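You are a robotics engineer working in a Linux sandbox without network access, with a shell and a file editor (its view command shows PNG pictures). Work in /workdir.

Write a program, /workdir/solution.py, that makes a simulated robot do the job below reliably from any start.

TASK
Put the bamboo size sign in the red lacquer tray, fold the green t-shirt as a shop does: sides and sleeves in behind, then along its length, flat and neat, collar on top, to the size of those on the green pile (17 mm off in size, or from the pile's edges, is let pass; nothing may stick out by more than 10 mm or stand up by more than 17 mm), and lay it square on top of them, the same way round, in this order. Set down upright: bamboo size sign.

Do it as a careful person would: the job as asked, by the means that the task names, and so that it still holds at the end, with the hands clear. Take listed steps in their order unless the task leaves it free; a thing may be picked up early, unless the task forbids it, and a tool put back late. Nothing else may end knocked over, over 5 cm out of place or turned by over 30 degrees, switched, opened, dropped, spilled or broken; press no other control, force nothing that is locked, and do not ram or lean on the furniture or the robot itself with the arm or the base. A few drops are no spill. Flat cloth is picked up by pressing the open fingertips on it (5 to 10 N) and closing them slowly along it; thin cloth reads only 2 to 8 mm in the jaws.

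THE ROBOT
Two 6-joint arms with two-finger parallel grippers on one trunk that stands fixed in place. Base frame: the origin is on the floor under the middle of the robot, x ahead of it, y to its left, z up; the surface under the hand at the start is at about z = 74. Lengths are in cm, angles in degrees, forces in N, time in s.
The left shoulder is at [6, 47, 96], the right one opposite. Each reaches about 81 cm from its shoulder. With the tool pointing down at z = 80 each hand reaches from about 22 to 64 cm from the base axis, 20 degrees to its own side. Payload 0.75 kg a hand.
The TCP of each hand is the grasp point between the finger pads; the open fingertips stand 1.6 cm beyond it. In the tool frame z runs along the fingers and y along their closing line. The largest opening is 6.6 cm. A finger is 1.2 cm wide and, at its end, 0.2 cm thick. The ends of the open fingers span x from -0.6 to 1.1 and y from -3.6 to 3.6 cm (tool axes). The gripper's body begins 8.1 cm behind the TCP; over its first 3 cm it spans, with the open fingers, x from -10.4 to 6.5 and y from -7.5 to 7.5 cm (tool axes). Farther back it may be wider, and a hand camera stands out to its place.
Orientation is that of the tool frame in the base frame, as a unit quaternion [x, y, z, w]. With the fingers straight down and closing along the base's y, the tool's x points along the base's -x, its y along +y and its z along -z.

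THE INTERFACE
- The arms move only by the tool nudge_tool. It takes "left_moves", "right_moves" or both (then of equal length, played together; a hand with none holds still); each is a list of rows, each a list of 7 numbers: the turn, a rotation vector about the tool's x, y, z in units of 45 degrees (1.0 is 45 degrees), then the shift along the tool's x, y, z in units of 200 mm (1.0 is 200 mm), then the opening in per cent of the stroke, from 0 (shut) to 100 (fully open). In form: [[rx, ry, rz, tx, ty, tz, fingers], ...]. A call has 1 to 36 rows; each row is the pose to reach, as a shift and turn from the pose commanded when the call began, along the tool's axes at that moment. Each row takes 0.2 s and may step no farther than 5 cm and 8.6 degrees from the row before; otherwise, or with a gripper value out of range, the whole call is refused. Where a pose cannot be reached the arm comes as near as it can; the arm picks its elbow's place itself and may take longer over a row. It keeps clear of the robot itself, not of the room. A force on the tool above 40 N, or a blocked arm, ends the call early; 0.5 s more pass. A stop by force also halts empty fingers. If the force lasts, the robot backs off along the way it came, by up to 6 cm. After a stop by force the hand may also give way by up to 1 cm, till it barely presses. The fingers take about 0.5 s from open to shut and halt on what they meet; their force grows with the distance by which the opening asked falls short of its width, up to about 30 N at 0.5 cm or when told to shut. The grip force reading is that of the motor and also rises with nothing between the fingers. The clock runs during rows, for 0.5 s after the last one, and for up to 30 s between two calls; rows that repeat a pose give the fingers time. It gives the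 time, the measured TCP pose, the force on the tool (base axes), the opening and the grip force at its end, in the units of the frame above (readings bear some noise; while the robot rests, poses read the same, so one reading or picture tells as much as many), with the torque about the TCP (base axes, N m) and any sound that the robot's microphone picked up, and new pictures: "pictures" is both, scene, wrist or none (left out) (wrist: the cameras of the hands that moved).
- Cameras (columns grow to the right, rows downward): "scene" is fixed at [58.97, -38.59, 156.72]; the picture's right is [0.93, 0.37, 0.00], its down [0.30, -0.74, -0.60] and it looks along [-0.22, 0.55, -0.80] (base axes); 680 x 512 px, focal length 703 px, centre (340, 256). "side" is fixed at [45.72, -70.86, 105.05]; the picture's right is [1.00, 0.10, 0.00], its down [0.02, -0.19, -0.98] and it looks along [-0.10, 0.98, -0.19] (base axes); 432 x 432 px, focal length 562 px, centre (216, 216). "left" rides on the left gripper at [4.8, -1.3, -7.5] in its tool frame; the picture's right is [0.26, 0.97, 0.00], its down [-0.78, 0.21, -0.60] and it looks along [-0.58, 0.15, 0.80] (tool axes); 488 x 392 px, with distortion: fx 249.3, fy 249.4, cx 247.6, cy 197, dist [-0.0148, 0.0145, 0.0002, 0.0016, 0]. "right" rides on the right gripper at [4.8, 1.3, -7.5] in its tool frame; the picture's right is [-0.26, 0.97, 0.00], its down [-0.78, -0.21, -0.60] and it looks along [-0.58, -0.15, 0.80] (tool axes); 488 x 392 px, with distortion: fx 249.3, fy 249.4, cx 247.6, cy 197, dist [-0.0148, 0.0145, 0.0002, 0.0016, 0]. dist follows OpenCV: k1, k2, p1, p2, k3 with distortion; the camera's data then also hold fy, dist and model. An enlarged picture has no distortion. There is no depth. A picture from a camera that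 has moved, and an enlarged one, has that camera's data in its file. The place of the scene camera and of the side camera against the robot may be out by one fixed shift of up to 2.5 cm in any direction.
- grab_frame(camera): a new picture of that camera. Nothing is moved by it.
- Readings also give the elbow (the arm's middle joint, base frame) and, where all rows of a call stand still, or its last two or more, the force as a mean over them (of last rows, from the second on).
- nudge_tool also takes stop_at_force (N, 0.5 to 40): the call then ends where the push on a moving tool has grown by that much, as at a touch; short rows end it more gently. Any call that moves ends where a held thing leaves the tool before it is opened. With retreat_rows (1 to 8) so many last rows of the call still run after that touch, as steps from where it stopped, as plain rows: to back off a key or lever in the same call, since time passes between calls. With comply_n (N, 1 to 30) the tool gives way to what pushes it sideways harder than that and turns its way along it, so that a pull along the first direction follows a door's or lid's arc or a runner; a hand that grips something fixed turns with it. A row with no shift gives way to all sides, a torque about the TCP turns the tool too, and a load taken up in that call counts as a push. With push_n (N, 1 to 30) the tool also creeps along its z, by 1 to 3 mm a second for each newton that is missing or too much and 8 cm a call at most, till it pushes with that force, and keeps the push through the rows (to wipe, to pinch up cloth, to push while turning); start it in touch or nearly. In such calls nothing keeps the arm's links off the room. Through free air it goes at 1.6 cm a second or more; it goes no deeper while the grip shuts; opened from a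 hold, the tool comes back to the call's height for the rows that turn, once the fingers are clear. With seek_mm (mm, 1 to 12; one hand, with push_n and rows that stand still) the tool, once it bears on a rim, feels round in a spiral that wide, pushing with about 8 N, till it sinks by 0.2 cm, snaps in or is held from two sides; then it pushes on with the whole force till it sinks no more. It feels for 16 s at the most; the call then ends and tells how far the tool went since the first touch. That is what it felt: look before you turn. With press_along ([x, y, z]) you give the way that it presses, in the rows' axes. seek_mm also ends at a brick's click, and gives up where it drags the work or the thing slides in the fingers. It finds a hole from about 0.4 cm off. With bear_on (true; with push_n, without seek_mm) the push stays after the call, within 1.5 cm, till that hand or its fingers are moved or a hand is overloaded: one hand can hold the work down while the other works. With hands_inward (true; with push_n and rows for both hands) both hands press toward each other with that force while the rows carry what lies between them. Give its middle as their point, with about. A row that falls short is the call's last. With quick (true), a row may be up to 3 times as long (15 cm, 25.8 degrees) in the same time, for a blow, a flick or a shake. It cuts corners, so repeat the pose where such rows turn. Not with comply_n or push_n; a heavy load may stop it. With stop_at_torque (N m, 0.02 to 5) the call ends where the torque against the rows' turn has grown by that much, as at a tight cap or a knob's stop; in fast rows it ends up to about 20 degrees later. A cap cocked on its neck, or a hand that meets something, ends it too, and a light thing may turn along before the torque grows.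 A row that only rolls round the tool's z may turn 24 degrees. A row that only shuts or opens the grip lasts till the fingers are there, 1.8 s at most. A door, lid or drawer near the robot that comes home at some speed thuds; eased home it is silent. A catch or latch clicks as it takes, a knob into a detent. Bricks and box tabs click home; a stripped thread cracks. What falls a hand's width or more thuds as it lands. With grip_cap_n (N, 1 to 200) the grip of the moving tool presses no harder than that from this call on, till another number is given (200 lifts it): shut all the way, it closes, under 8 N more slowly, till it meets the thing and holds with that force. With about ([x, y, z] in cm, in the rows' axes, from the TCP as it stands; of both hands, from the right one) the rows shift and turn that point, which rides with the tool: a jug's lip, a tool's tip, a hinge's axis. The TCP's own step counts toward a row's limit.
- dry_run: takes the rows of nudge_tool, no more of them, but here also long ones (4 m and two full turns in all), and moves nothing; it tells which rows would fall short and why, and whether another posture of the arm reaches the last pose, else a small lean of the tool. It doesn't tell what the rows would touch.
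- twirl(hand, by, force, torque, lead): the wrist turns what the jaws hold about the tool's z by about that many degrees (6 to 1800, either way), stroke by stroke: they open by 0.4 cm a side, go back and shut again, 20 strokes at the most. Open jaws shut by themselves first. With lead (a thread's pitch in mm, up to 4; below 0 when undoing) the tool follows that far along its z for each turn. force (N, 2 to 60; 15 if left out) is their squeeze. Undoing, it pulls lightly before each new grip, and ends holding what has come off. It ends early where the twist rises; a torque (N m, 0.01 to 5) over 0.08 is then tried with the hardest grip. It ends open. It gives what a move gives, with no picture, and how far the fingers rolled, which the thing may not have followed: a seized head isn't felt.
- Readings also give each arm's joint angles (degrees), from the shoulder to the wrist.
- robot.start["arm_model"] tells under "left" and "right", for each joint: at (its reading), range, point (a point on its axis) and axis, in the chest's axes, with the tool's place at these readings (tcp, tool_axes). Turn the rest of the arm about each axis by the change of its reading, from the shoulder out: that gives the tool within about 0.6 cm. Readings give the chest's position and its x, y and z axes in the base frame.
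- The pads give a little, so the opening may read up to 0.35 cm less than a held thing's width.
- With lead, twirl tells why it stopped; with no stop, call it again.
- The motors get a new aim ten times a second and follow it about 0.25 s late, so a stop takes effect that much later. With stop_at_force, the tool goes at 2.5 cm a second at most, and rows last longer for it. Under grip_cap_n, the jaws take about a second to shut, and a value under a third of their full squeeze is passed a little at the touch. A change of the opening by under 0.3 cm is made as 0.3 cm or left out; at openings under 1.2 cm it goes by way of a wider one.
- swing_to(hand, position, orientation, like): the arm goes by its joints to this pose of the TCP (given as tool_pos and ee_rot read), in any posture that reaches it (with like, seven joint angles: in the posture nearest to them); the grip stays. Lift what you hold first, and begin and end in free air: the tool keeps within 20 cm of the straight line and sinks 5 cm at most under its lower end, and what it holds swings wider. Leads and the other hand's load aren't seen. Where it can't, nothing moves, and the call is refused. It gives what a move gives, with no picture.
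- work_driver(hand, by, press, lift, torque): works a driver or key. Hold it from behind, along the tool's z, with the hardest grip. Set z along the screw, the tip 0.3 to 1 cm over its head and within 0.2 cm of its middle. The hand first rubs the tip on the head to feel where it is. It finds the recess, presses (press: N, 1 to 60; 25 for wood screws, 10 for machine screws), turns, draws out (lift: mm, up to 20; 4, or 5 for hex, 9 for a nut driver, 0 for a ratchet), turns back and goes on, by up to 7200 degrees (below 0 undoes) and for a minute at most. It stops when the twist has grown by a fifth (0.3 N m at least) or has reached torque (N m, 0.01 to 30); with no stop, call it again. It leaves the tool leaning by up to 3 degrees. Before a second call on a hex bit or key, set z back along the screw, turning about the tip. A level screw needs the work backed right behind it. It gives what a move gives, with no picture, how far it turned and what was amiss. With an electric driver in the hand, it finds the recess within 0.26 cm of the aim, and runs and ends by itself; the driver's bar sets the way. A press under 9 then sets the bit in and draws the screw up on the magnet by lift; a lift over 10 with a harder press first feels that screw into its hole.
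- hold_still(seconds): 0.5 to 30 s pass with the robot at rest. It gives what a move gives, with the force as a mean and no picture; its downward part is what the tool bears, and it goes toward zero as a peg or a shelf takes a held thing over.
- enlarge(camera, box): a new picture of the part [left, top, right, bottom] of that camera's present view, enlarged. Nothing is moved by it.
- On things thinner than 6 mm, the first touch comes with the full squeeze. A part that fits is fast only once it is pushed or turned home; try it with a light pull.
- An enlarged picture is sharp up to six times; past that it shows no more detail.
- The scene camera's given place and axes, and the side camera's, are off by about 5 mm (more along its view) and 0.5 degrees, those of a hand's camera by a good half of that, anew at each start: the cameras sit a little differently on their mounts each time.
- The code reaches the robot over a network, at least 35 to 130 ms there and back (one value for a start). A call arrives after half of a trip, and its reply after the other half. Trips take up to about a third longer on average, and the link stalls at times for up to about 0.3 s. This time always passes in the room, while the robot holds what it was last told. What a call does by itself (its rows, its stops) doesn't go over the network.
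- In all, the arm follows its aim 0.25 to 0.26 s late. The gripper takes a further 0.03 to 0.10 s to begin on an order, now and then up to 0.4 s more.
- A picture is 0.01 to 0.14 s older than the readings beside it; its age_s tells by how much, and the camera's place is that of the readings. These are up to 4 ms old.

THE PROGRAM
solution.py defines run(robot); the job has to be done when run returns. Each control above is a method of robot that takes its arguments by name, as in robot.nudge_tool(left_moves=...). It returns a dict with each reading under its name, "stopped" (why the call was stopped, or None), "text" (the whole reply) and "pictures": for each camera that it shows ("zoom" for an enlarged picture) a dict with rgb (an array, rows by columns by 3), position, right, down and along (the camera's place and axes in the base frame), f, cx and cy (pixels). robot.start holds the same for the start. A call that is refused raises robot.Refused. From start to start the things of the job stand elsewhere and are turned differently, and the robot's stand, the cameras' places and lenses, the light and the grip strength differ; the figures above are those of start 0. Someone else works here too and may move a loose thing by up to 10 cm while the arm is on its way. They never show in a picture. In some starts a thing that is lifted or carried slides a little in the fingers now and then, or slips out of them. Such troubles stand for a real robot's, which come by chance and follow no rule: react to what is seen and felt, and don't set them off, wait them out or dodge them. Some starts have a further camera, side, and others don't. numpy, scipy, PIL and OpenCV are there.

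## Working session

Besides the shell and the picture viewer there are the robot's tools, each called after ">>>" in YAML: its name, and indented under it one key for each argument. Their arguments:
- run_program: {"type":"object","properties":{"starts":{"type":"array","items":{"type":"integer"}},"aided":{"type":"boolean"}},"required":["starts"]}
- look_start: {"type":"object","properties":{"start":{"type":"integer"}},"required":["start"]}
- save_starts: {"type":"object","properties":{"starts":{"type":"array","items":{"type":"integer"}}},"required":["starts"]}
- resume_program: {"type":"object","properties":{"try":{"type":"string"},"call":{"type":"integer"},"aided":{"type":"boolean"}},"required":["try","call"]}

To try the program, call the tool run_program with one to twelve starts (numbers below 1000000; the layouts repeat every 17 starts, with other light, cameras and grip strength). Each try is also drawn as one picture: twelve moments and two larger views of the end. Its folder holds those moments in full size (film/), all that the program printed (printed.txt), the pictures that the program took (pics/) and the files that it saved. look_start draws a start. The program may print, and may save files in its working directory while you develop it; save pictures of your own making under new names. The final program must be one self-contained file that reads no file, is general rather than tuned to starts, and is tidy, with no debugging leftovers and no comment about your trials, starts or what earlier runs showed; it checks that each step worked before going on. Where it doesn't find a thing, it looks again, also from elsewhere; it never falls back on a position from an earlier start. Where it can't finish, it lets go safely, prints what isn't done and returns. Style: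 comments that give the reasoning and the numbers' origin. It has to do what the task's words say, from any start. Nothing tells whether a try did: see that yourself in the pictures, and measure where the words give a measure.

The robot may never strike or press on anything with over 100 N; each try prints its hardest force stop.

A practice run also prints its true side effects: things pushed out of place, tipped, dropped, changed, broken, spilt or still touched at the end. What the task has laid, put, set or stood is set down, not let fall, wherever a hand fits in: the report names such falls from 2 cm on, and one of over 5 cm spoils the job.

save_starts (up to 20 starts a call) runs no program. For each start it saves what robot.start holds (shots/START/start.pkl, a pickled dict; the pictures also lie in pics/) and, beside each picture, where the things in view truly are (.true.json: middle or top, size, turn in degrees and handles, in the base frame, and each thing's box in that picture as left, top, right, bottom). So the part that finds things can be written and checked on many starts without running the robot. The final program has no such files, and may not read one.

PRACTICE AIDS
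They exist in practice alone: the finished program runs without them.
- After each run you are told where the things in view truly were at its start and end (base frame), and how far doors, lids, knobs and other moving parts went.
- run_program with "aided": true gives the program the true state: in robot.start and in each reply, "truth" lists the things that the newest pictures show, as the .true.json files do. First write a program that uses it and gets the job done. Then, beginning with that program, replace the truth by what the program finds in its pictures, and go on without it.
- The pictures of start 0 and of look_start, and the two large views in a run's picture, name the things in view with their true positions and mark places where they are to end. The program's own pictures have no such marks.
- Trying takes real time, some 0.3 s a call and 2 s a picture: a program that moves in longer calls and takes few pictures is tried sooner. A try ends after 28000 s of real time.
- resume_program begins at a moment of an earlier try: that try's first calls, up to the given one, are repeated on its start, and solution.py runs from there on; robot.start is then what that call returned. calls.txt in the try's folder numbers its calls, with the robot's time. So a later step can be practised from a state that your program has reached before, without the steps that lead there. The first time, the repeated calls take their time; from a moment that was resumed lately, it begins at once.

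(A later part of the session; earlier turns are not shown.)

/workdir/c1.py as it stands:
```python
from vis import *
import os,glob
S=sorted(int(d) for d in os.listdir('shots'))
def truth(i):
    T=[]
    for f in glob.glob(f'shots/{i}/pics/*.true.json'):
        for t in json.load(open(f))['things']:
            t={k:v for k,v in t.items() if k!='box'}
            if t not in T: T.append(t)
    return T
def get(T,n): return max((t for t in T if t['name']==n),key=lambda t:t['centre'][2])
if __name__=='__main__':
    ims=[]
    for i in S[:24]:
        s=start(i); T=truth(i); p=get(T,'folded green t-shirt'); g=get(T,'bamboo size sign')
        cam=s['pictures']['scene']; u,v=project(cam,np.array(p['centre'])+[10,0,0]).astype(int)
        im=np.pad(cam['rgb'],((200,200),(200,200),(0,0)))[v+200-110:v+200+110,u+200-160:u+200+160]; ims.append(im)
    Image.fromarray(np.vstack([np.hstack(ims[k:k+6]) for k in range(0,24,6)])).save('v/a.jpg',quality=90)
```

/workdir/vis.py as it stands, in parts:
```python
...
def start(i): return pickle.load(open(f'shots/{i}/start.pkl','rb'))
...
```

View /workdir/v/a.jpg

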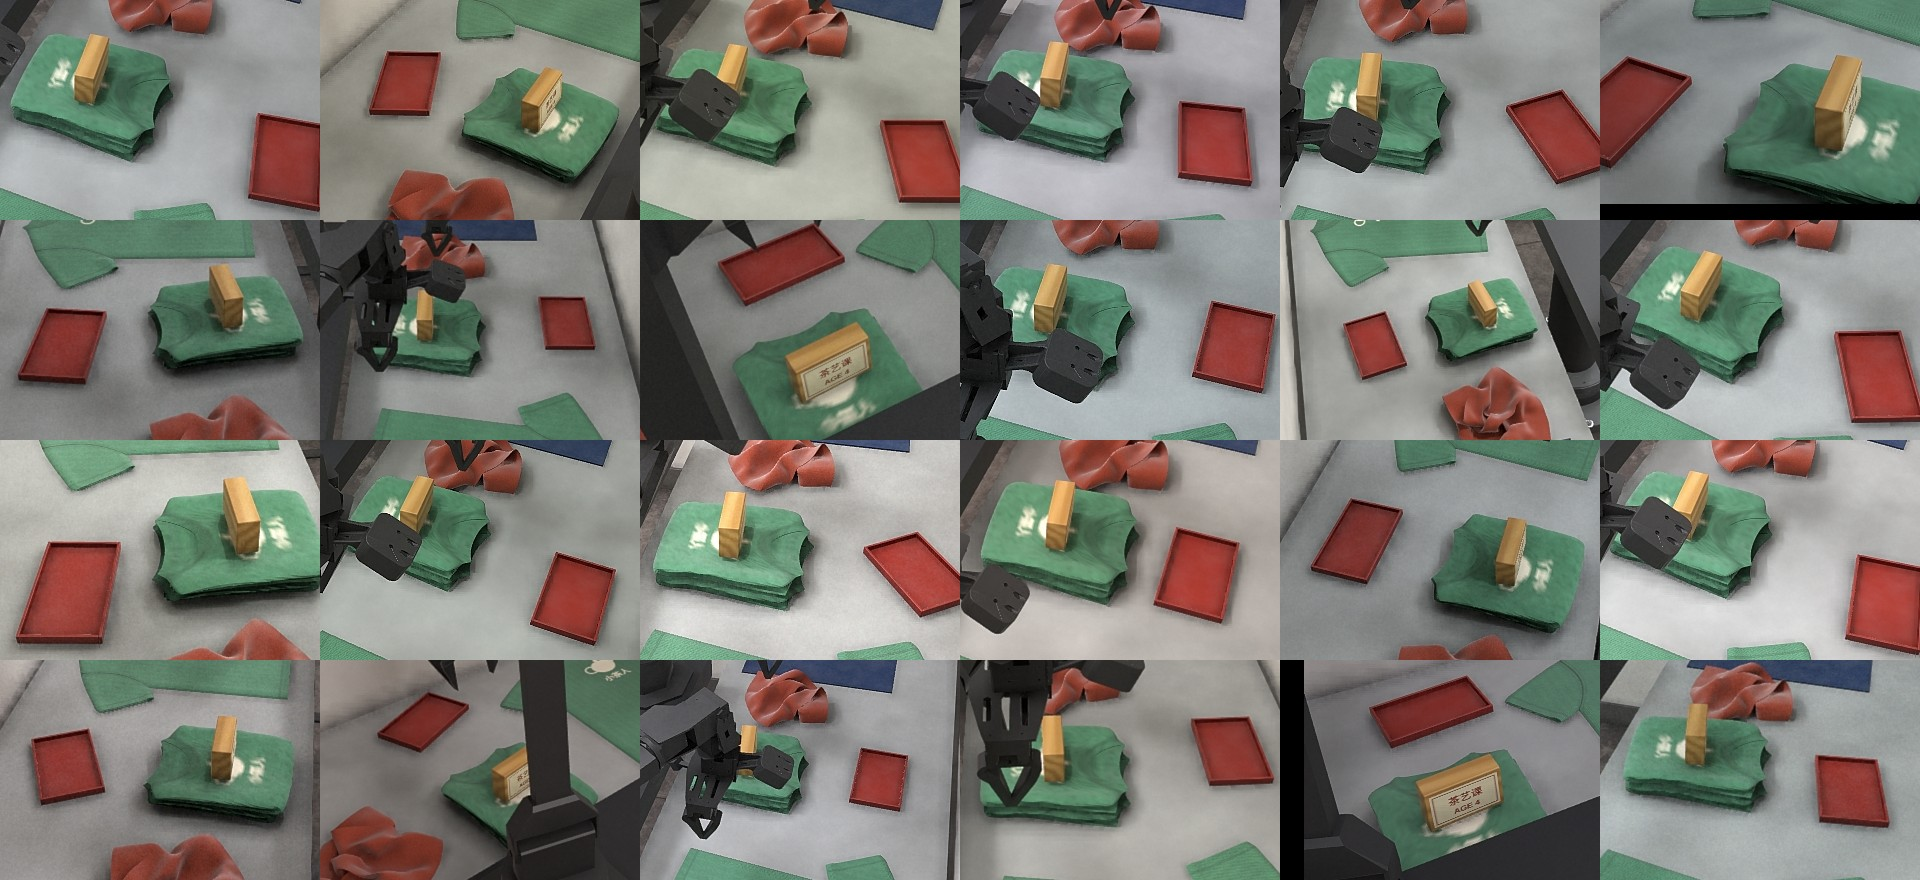

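```bash
cd /workdir && for s in 0 29; do grep -A2 -E "\] (look)" runs/007_start$s/log.txt | grep -v '^--' | cut -c1-130; done; sed -n '/\[14\]/,/\[22\]/p' runs/007_start39/log.txt | cut -c1-150; grep -h -A2 -E "\] (touch|slide)" runs/007_start0/log.txt | cut -c1-150
python3 - <<'E'
from c1 import *
for i in S[:20]:
    s=start(i); T=truth(i); o=f'{i:3}'
    for c in('scene','left'):
        cam=s['pictures'][c]; b=cv2.GaussianBlur(cam['rgb'],(0,0),1).astype(float)
        for t in json.load(open(f'shots/{i}/pics/000_{c}.true.json'))['things']:
            if t['name'] in('lacquer tray','tea towel','bamboo size sign') and 'box' in t:
                l,tp,r,bt=t['box']; q=b[tp:bt,l:r].reshape(-1,3); q=q[(q[:,0]-q[:,2])/(q[:,0]+10)>.35]
                if len(q)>50: o+=f" {c[0]}-{t['name'][:3]} hue {np.percentile((q[:,1]-q[:,2])/(q[:,0]-q[:,2]),[10,90]).round(2)} s{np.median((q[:,0]-q[:,2])/(q[:,0]+10)):.2f}"
    print(o)
E
```

```text
[1] look t=1.8 stop=None
    l p=[ 37.83  19.97 114.44] d=[-0.17 -0.03 -0.16] dr=[0.3 0.  0.6] F=[-7.8, 5.6, -6.0] w=6.61 g=0.1
    r p=[ 39.34 -30.81 113.74] d=[ 0.34  0.19 -0.86] dr=[-0.   1.4 -0.1] F=[-0.5, 0.6, -3.2] w=6.61 g=0.0
[10] look t=14.5 stop=None
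    l p=[ 38.37  19.48 113.91] d=[ 0.37 -0.52 -0.69] dr=[1.  0.7 0.3] F=[-1.1, 1.0, -4.2] w=6.58 g=0.0
    r p=[ 38.75 -31.11 114.14] d=[-0.25 -0.11 -0.46] dr=[0.4 1.1 0.7] F=[-0.6, 0.9, -3.5] w=6.61 g=0.1
[24] look t=43.6 stop=None
    l p=[ 38.42  20.02 113.13] d=[ 0.42  0.02 -1.47] dr=[ 0.8  0.7 -0. ] F=[-2.8, 3.1, -4.7] w=6.58 g=0.1
    r p=[ 39.19 -31.87 112.81] d=[ 0.19 -0.87 -1.79] dr=[ 0.5  1.4 -0.1] F=[0.8, -0.2, -3.3] w=6.55 g=0.0
[37] look t=62.8 stop=None
    l p=[ 36.23  19.92 109.35] d=[-1.77 -0.08 -5.25] dr=[ 1.   0.7 -0.3] F=[-1.2, 1.0, -4.1] w=6.61 g=0.0
    r p=[ 37.79 -31.62 110.62] d=[-1.21 -0.62 -3.98] dr=[ 0.4  1.3 -0.2] F=[-1.0, -1.6, -3.5] w=6.55 g=0.0
[46] look t=75.1 stop=None
    l p=[ 36.11  19.79 113.29] d=[-1.89 -0.21 -1.31] dr=[1.1 0.6 0.6] F=[-1.0, 0.3, -4.1] w=6.55 g=0.1
    r p=[ 37.75 -30.99 113.05] d=[-1.25  0.01 -1.55] dr=[ 0.2  1.5 -0. ] F=[-0.9, 1.5, -4.8] w=6.61 g=0.2
[60] look t=101.5 stop=None
    l p=[ 35.58  19.51 112.28] d=[-2.42 -0.49 -2.32] dr=[ 0.7  0.8 -0.1] F=[0.1, 0.9, -4.1] w=6.61 g=0.1
    r p=[ 38.15 -30.83 112.89] d=[-0.85  0.17 -1.71] dr=[ 0.8  0.6 -0.1] F=[4.9, 1.6, 2.4] w=6.61 g=0.0
[1] look t=1.6 stop=None
    l p=[ 37.69  20.14 114.71] d=[-0.31  0.14  0.11] dr=[ 0.1  0.1 -0. ] F=[-6.8, 5.4, -6.5] w=6.59 g=0.1
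    r p=[ 38.96 -31.29 113.93] d=[-0.04 -0.29 -0.67] dr=[ 0.3  1.  -0.4] F=[-0.6, -1.3, -4.2] w=6.59 g=0.1
[10] look t=14.4 stop=None
    l p=[ 38.62  19.49 113.39] d=[ 0.62 -0.51 -1.21] dr=[0.6 1.  0.1] F=[-1.0, 0.8, -3.1] w=6.55 g=0.0
    r p=[ 38.87 -31.29 113.97] d=[-0.13 -0.29 -0.63] dr=[ 0.2  1.3 -0.1] F=[-0.5, -0.5, -2.8] w=6.59 g=0.1
[24] look t=40.6 stop=None
    l p=[ 35.89  20.01 113.96] d=[-2.11  0.01 -0.64] dr=[ 0.6  0.9 -0. ] F=[-0.4, 1.2, -3.9] w=6.55 g=0.0
    r p=[ 37.37 -30.53 113.52] d=[-1.63  0.47 -1.08] dr=[-1.1  1.3 -0.1] F=[1.3, -0.3, -3.4] w=6.57 g=0.1
[37] look t=60.7 stop=None
    l p=[ 35.75  19.3  112.57] d=[-2.25 -0.7  -2.03] dr=[0.8 0.6 0.1] F=[1.2, -0.7, -3.5] w=6.59 g=0.0
    r p=[ 37.4  -30.69 113.24] d=[-1.6   0.31 -1.36] dr=[-1.   1.3  0.1] F=[-0.2, -0.2, -4.8] w=6.59 g=0.0
[46] look t=73.2 stop=None
    l p=[ 35.84  19.95 113.47] d=[-2.16 -0.05 -1.13] dr=[0.7 0.6 0.3] F=[-1.4, 1.1, -3.0] w=6.59 g=0.1
    r p=[ 36.94 -29.7  114.71] d=[-2.06  1.3   0.11] dr=[-1.2  1.1 -0.2] F=[-0.9, -0.6, -4.6] w=6.59 g=0.0
[60] look t=90.3 stop=None
    l p=[ 35.52  19.36 113.61] d=[-2.48 -0.64 -0.99] dr=[ 0.7  0.6 -0. ] F=[-1.1, 0.6, -4.0] w=6.59 g=0.1
    r p=[ 37.22 -29.51 113.66] d=[-1.78  1.49 -0.94] dr=[-1.2  1.3 -0.1] F=[-0.9, -1.7, -3.5] w=6.55 g=0.0
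[14] hover t=16.7 stop=None
    l p=[38.37  9.32 77.24] d=[0.68 0.01 0.44] dr=[-0.2 -0.5  0.2] F=[1.5, -0.6, 1.7] w=3.63 g=0.2
    r p=[ 35.08 -25.52  77.41] d=[0.14 0.53 0.61] dr=[ 1.  -0.4 -0.2] F=[1.5, 1.0, 2.7] w=3.59 g=0.1
[15] press t=18.3 stop=None
    l p=[38.48  9.2  75.84] d=[ 0.79 -0.11 -0.16] dr=[-0.6 -0.9  0.2] F=[-4.2, 5.6, 14.8] w=3.63 g=0.8
    r p=[ 35.17 -25.5   75.75] d=[ 0.23  0.55 -0.25] dr=[ 1.2 -0.6 -0.2] F=[-1.8, -1.2, 14.5] w=3.59 g=0.1
[16] close t=21.0 stop=None
    l p=[38.44  9.17 75.87] d=[ 0.75 -0.14 -0.03] dr=[-0.2 -1.   0.1] F=[-1.0, 2.3, 9.7] w=0.35 g=27.4
    r p=[ 35.16 -25.5   75.77] d=[ 0.22  0.55 -0.13] dr=[ 1.  -0.6 -0.1] F=[-2.2, -0.9, 8.1] w=0.39 g=27.0
[17] lift t=24.6 stop=None
    l p=[ 20.23   8.29 110.54] d=[ 0.03 -0.21 -2.06] dr=[ 1.5 -0.1 -0.5] F=[1.5, -1.3, -3.7] w=0.35 g=27.2
    r p=[ 20.15 -27.97 111.29] d=[-0.05 -0.17 -1.31] dr=[0.  0.5 0.2] F=[0.5, 0.9, -4.5] w=0.35 g=26.6
[19] lay t=27.4 stop=None
    l p=[38.97  8.5  91.75] d=[-0.23  0.   -0.85] dr=[ 0.6 -0.1 -0.3] F=[-6.2, 6.3, -0.7] w=0.35 g=26.9
    r p=[ 38.49 -27.68  91.87] d=[-0.71  0.12 -0.73] dr=[0.5 0.6 0.2] F=[-5.7, -1.7, -0.6] w=0.35 g=27.0
[21] lay t=30.2 stop=None
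    l p=[56.29  8.66 76.51] d=[ 0.09 -0.47 -0.16] dr=[ 0.2 -0.4 -0.3] F=[0.7, -1.3, 4.2] w=0.35 g=27.0
    r p=[ 55.67 -27.14  76.04] d=[-0.53  0.66 -0.76] dr=[0.6 0.6 0.2] F=[-8.9, -2.1, 2.5] w=0.35 g=27.2
[23] release t=33.5 stop=None
    l p=[55.78  9.06 80.82] d=[-0.42 -0.07 -2.85] dr=[ 0.8  1.7 -0.6] F=[1.5, -1.3, -3.3] w=3.35 g=0.1
    r p=[ 55.36 -27.41  81.37] d=[-0.84  0.39 -2.43] dr=[0.2 1.9 0.3] F=[-0.6, 0.9, -4.1] w=3.28 g=0.0
[24] look t=35.1 stop=None
    l p=[ 38.4   19.86 113.14] d=[ 0.4  -0.14 -1.46] dr=[ 0.7  1.  -0. ] F=[-0.5, 1.3, -5.1] w=6.59 g=0.1
    r p=[ 39.1  -31.34 113.2 ] d=[ 0.1  -0.34 -1.4 ] dr=[0.5 1.2 0.1] F=[-1.0, -0.2, -3.0] w=6.55 g=0.1
SHIRT {'own_corners': [[49.6, -31.2, 75.2], [32.8, -31.0, 74.2], [24.5, 3.3, 74.3], [41.5, 3.8, 75.0]], 'neck': [49.0, 11.6, 74.2], 'top_z': 75.9, 'li
[28] to t=36.6 stop=None
    l p=[27.12  2.54 81.85] d=[-0.06  0.55 -0.95] dr=[ 0.9  0.1 -0.4] F=[-3.2, 6.7, 0.2] w=3.67 g=0.0
    r p=[ 35.03 -28.26  82.74] d=[ 0.29  0.24 -0.06] dr=[ 1.  -0.2  0. ] F=[1.9, -0.3, 1.5] w=3.63 g=0.0
[29] hover t=37.8 stop=None
    l p=[27.36  2.04 75.97] d=[ 0.15  0.33 -0.83] dr=[ 0.7 -0.1 -0.4] F=[-3.2, 7.5, 4.1] w=3.67 g=0.0
    r p=[ 34.87 -28.21  76.54] d=[ 0.27  0.4  -0.26] dr=[ 1.  -0.5  0. ] F=[1.6, -0.1, 2.3] w=3.63 g=0.1
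[30] press t=39.3 stop=None
    l p=[27.6   1.57 75.91] d=[ 0.39 -0.14 -0.09] dr=[-0.2 -0.6 -0.4] F=[-1.7, 5.0, 10.4] w=3.67 g=0.1
    r p=[ 34.9  -28.13  75.78] d=[ 0.3   0.48 -0.22] dr=[ 1.2 -0.7  0. ] F=[-5.1, -2.9, 19.3] w=3.63 g=0.0
[31] close t=40.9 stop=None
    l p=[28.64  1.27 75.93] d=[-0.37 -0.45 -0.07] dr=[-0.3 -0.5 -0.4] F=[-6.1, 6.7, 8.2] w=0.2 g=27.1
    r p=[ 35.98 -27.93  75.8 ] d=[-0.42  0.68 -0.2 ] dr=[1.1 0.  0.2] F=[-6.5, -2.6, 10.1] w=0.35 g=4.6
[32] over t=43.2 stop=None
    l p=[39.87  2.08 86.18] d=[-0.01  0.06 -0.82] dr=[ 0.5 -0.2  0.2] F=[-7.3, 8.1, -1.5] w=0.2 g=27.4
    r p=[ 40.28 -28.05  78.77] d=[-0.39  0.43 -0.56] dr=[ 0.8 -0.   0.3] F=[-6.1, -1.5, 2.4] w=0.35 g=3.9
[34] over t=45.4 stop=None
    l p=[49.87  2.03 76.99] d=[ 0.29 -0.21 -0.19] dr=[-0.2 -0.6 -0.1] F=[1.3, -1.3, 2.6] w=0.2 g=26.9
    r p=[ 43.44 -27.99  76.27] d=[-0.04  0.49 -0.46] dr=[ 0.8  0.2 -0.1] F=[-2.9, -1.1, 3.1] w=0.31 g=4.1
[36] release t=52.4 stop=None
    l p=[51.23  2.29 80.33] d=[-1.35  0.05 -3.85] dr=[ 0.4 -0.  -0. ] F=[-8.7, 7.4, 1.0] w=3.31 g=0.1
    r p=[ 44.91 -28.08  79.93] d=[-1.57  0.39 -3.8 ] dr=[0.8 1.2 0.3] F=[-3.8, -1.8, -1.4] w=3.35 g=0.0
[37] look t=54.4 stop=None
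    l p=[ 36.36  19.95 110.12] d=[-1.64 -0.05 -4.48] dr=[ 0.5  0.3 -0.6] F=[0.3, -1.6, -2.2] w=6.55 g=0.0
    r p=[ 38.08 -31.3  110.78] d=[-0.92 -0.3  -3.82] dr=[0.5 1.4 0.1] F=[0.3, -1.4, -3.1] w=6.59 g=0.1
SHIRT {'own_corners': [[49.2, -31.3, 75.1], [43.3, -30.4, 76.9], [48.6, 2.6, 75.6], [40.0, 3.0, 75.2]], 'neck': [46.8, 11.3, 74.2], 'top_z': 77.7, 'li
[41] to t=55.9 stop=None
    l p=[48.07  5.82 79.25] d=[-1.2   0.69 -3.94] dr=[0.8 0.5 0.7] F=[-7.7, 8.8, 1.3] w=0.0 g=21.2
    r p=[ 47.99 -21.94  80.38] d=[-1.44  0.02 -2.82] dr=[0.3 0.6 0.4] F=[-6.9, -4.6, 0.6] w=0.0 g=21.2
[42] hover t=57.1 stop=None
    l p=[49.43  4.48 76.02] d=[-0.44 -0.31 -1.17] dr=[-1.2 -1.6  0.5] F=[-7.8, 7.4, 20.3] w=0.0 g=21.7
    r p=[ 49.27 -21.27  75.75] d=[-0.88  0.71 -1.45] dr=[ 1.  -0.7  0.1] F=[-7.5, -4.0, 17.3] w=0.0 g=21.3
[43] touch t=58.2 stop=None
    l p=[49.26  4.58 76.07] d=[-0.01 -0.55  0.28] dr=[-2.1 -2.5  0.4] F=[8.2, -8.3, 13.1] w=0.0 g=21.5
    r p=[ 49.28 -21.22  75.78] d=[-0.15  0.74 -0.02] dr=[ 1.6 -1.5 -0. ] F=[5.0, 1.5, 12.3] w=0.0 g=21.2
[44] slide t=63.6 stop=None
    l p=[29.51 -1.19 76.11] d=[-0.49  0.81  0.31] dr=[ 0.1 -1.   0.2] F=[-3.0, 8.3, 5.0] w=0.0 g=20.9
    r p=[55.82 -2.57 75.84] d=[-0.62 -0.07  0.23] dr=[ 0.5  0.2 -0.7] F=[-5.1, -6.2, 6.1] w=0.0 g=20.7
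[45] up t=64.5 stop=None
    l p=[28.86 -0.94 81.08] d=[-1.14  1.06 -1.72] dr=[ 1.7 -0.1  0. ] F=[0.0, 0.8, -3.6] w=0.0 g=21.2
    r p=[55.19 -2.66 80.42] d=[-1.25 -0.16 -2.19] dr=[-0.7  1.6 -0.3] F=[4.8, 4.1, -3.8] w=0.0 g=20.8
[46] look t=66.3 stop=None
    l p=[ 36.34  20.08 114.01] d=[-1.66  0.08 -0.59] dr=[0.8 0.6 0.2] F=[-1.7, 2.2, -5.0] w=6.59 g=0.1
    r p=[ 38.06 -31.04 113.26] d=[-0.94 -0.04 -1.34] dr=[0.5 1.3 0.1] F=[-1.0, 0.3, -3.9] w=6.59 g=0.0
SHIRT {'own_corners': [[66.1, -2.5, 75.0], [64.9, -8.0, 76.9], [32.6, -0.8, 75.7], [31.5, -9.5, 75.1]], 'neck': [23.7, -2.1, 74.2], 'top_z': 77.7, 'li
[50] to t=68.2 stop=None
    l p=[27.95  5.17 83.38] d=[-0.79  0.28  0.42] dr=[-0.2 -0.8  0.3] F=[0.7, -1.2, 2.9] w=4.29 g=0.0
    r p=[27.14 -9.5  83.08] d=[-0.5   0.27  0.12] dr=[ 0.9 -0.5 -0. ] F=[2.0, 0.5, 2.8] w=4.29 g=0.0
[51] hover t=69.4 stop=None
    l p=[27.85  5.15 77.03] d=[-1.28  0.4   0.07] dr=[ 0.2 -0.6  0. ] F=[-1.1, 1.9, 3.0] w=4.29 g=0.1
    r p=[27.1  -9.52 77.05] d=[-0.78  0.38  0.09] dr=[ 0.6 -0.5  0.2] F=[0.3, -1.4, 2.6] w=4.29 g=0.0
[52] press t=70.9 stop=None
    l p=[28.29  4.45 76.23] d=[-0.84 -0.3   0.07] dr=[-0.8 -0.8  0.7] F=[-2.7, 6.0, 13.7] w=4.29 g=0.0
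    r p=[27.36 -8.95 75.9 ] d=[-0.52  0.95 -0.26] dr=[ 1.3 -0.3 -0.5] F=[-3.8, -5.7, 11.7] w=4.29 g=0.0
[53] close t=72.6 stop=None
    l p=[29.42  3.71 76.23] d=[-1.85 -0.88  0.07] dr=[-1.  -0.7 -1. ] F=[-5.3, 2.7, 10.2] w=0.31 g=26.8
    r p=[28.53 -8.48 75.92] d=[-1.49  1.58 -0.24] dr=[ 1.7 -0.2  1.3] F=[-6.2, -3.5, 11.8] w=0.66 g=8.7
[54] half t=75.3 stop=None
    l p=[44.61  3.42 89.05] d=[-1.78 -0.14 -1.08] dr=[ 0.4 -0.3 -0.4] F=[-8.3, 5.6, -0.1] w=0.31 g=27.4
    r p=[ 43.9  -10.36  88.74] d=[-1.39  0.74 -1.39] dr=[0.5 0.3 0.4] F=[-5.9, -4.4, 0.4] w=0.62 g=6.8
[57] half t=78.0 stop=None
    l p=[59.2   2.02 76.97] d=[-1.64 -0.87 -0.3 ] dr=[-0.1 -0.4 -0.7] F=[1.2, -1.2, 2.5] w=0.31 g=27.4
    r p=[ 59.05 -11.02  76.98] d=[-1.23  1.22 -0.87] dr=[0.6 0.7 0.2] F=[-11.0, -6.5, 5.5] w=0.66 g=8.5
[59] release t=81.0 stop=None
    l p=[60.79  2.55 81.19] d=[-2.04 -0.19 -3.08] dr=[ 1.1  1.8 -0.2] F=[-1.5, 0.6, -3.6] w=3.31 g=0.0
    r p=[ 61.09 -11.41  83.34] d=[-1.18  0.98 -1.51] dr=[0.6 0.5 0.3] F=[-14.0, -6.3, 1.0] w=3.28 g=0.1
[60] look t=82.9 stop=None
    l p=[ 36.48  19.72 113.1 ] d=[-1.52 -0.28 -1.5 ] dr=[ 0.6  0.5 -0.2] F=[-2.0, 2.2, -4.0] w=6.59 g=0.1
    r p=[ 38.31 -30.67 112.52] d=[-0.69  0.33 -2.08] dr=[ 0.5  1.1 -0.1] F=[2.1, 1.2, -2.0] w=6.59 g=0.0
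SHIRT {'own_corners': [[65.2, -2.0, 74.9], [63.9, -6.8, 76.9], [55.0, -0.2, 74.8], [57.5, -10.6, 75.5]], 'neck': [55.1, -5.1, 77.5], 'top_z': 78.9, 'l
[7] touch t=6.1 stop=None
    l p=[54.11  5.09 75.89] d=[ 0.62 -0.49  0.54] dr=[-0.3 -0.8  0.1] F=[-8.5, 7.7, 10.9] w=0.0 g=23.4
    r p=[ 29.56 -16.13  75.83] d=[0.21 0.07 0.43] dr=[ 1.  -0.3 -0.1] F=[-1.7, -4.4, 8.0] w=0.0 g=22.6
[8] slide t=11.5 stop=None
    l p=[35.23  1.75 75.69] d=[1.53 0.25 0.29] dr=[-0.1 -0.9  0.4] F=[2.5, 1.3, 5.5] w=0.0 g=23.2
    r p=[ 55.64 -22.62  75.84] d=[-0.06 -0.12  0.44] dr=[ 1.   0.4 -1. ] F=[-9.2, -4.9, 5.4] w=0.0 g=22.6
--
[43] touch t=66.9 stop=None
    l p=[49.15  3.53 75.97] d=[-0.44 -1.    0.18] dr=[-2.3 -2.9 -0.1] F=[8.5, -8.5, 12.6] w=0.0 g=23.3
    r p=[ 49.95 -21.72  75.88] d=[-0.09  0.89  0.08] dr=[ 1.7 -1.5  0.1] F=[4.3, 2.1, 12.5] w=0.0 g=23.0
[44] slide t=72.3 stop=None
    l p=[29.25 -1.51 75.98] d=[-0.75  0.49  0.18] dr=[ 0.2 -1.1  0.3] F=[-1.9, 9.0, 5.5] w=0.0 g=23.7
    r p=[56.03 -2.2  75.95] d=[-0.41  0.3   0.34] dr=[ 1.2 -0.2 -0.8] F=[0.5, 0.0, 4.4] w=0.0 g=23.3
  0 s-bam hue [0.57 0.65] s0.49 s-tea hue [0.11 0.16] s0.53 s-lac hue [0.04 0.07] s0.58 l-bam hue [0.54 0.6 ] s0.54 l-tea hue [0.17 0.19] s0.59 l-lac hue [0.09 0.12] s0.64
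  1 s-bam hue [0.57 0.64] s0.53 s-tea hue [0.17 0.19] s0.59 s-lac hue [0.08 0.11] s0.61 l-lac hue [0.08 0.1 ] s0.59
  2 s-bam hue [0.59 0.69] s0.51 s-lac hue [0.09 0.12] s0.62 s-tea hue [0.18 0.21] s0.55 l-lac hue [0.09 0.12] s0.64
  3 s-bam hue [0.54 0.6 ] s0.48 s-lac hue [0.02 0.05] s0.59 s-tea hue [0.07 0.14] s0.50 l-lac hue [0.04 0.06] s0.57
  4 s-bam hue [0.59 0.64] s0.50 s-lac hue [0.05 0.07] s0.59 s-tea hue [0.12 0.17] s0.50 l-lac hue [0.06 0.08] s0.62 l-tea hue [0.14 0.17] s0.58
  5 s-bam hue [0.57 0.63] s0.49 s-lac hue [0.04 0.07] s0.56 l-lac hue [0.05 0.07] s0.58 l-tea hue [0.13 0.17] s0.55
  6 s-bam hue [0.55 0.63] s0.47 s-lac hue [0.04 0.07] s0.58 s-tea hue [0.11 0.16] s0.54 l-lac hue [0.05 0.08] s0.60
  7 s-bam hue [0.57 0.67] s0.51 s-tea hue [0.13 0.17] s0.48 s-lac hue [0.06 0.08] s0.58 l-tea hue [0.12 0.16] s0.56 l-lac hue [0.05 0.07] s0.60
  8 s-bam hue [0.56 0.65] s0.50 s-lac hue [0.05 0.08] s0.60 s-tea hue [0.13 0.17] s0.52 l-lac hue [0.06 0.09] s0.61 l-tea hue [0.14 0.18] s0.56
  9 s-bam hue [0.6 0.7] s0.47 s-tea hue [0.11 0.16] s0.51 s-lac hue [0.03 0.06] s0.58 l-lac hue [0.01 0.04] s0.56
 10 s-bam hue [0.56 0.67] s0.46 s-lac hue [0.06 0.08] s0.59 s-tea hue [0.14 0.17] s0.55 l-bam hue [0.56 0.61] s0.50 l-lac hue [0.06 0.09] s0.60 l-tea hue [0.14 0.18] s0.57
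 11 s-bam hue [0.58 0.67] s0.48 s-lac hue [0.05 0.07] s0.60 s-tea hue [0.12 0.16] s0.53 l-lac hue [0.05 0.07] s0.58
 12 s-bam hue [0.56 0.66] s0.48 s-lac hue [0.07 0.1 ] s0.58 s-tea hue [0.15 0.18] s0.57 l-lac hue [0.08 0.1 ] s0.61 l-tea hue [0.16 0.18] s0.57
 13 s-bam hue [0.59 0.7 ] s0.51 s-lac hue [0.07 0.09] s0.61 s-tea hue [0.16 0.2 ] s0.52 l-lac hue [0.06 0.09] s0.59
 14 s-bam hue [0.57 0.66] s0.50 s-lac hue [0.05 0.08] s0.60 s-tea hue [0.13 0.17] s0.54 l-bam hue [0.53 0.61] s0.45 l-lac hue [0.06 0.08] s0.61 l-tea hue [0.14 0.17] s0.57
 15 s-bam hue [0.53 0.6 ] s0.54 s-lac hue [0.07 0.08] s0.63 s-tea hue [0.14 0.17] s0.56 l-bam hue [0.54 0.6 ] s0.52 l-lac hue [0.07 0.09] s0.61 l-tea hue [0.14 0.17] s0.57
 16 s-bam hue [0.55 0.62] s0.49 s-tea hue [0.12 0.17] s0.56 s-lac hue [0.04 0.07] s0.56 l-bam hue [0.56 0.64] s0.51 l-tea hue [0.15 0.17] s0.55 l-lac hue [0.07 0.09] s0.59
 17 s-bam hue [0.56 0.63] s0.46 s-tea hue [0.12 0.16] s0.54 s-lac hue [0.05 0.07] s0.60 l-tea hue [0.13 0.16] s0.60 l-lac hue [0.06 0.08] s0.63
 18 s-bam hue [0.53 0.59] s0.50 s-lac hue [0.04 0.07] s0.57 s-tea hue [0.11 0.16] s0.56 l-bam hue [0.53 0.58] s0.50 l-lac hue [0.05 0.07] s0.61 l-tea hue [0.12 0.16] s0.57
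 19 s-bam hue [0.52 0.6 ] s0.53 s-tea hue [0.13 0.16] s0.59 s-lac hue [0.05 0.08] s0.61 l-tea hue [0.11 0.16] s0.52 l-lac hue [0.02 0.05] s0.54
```

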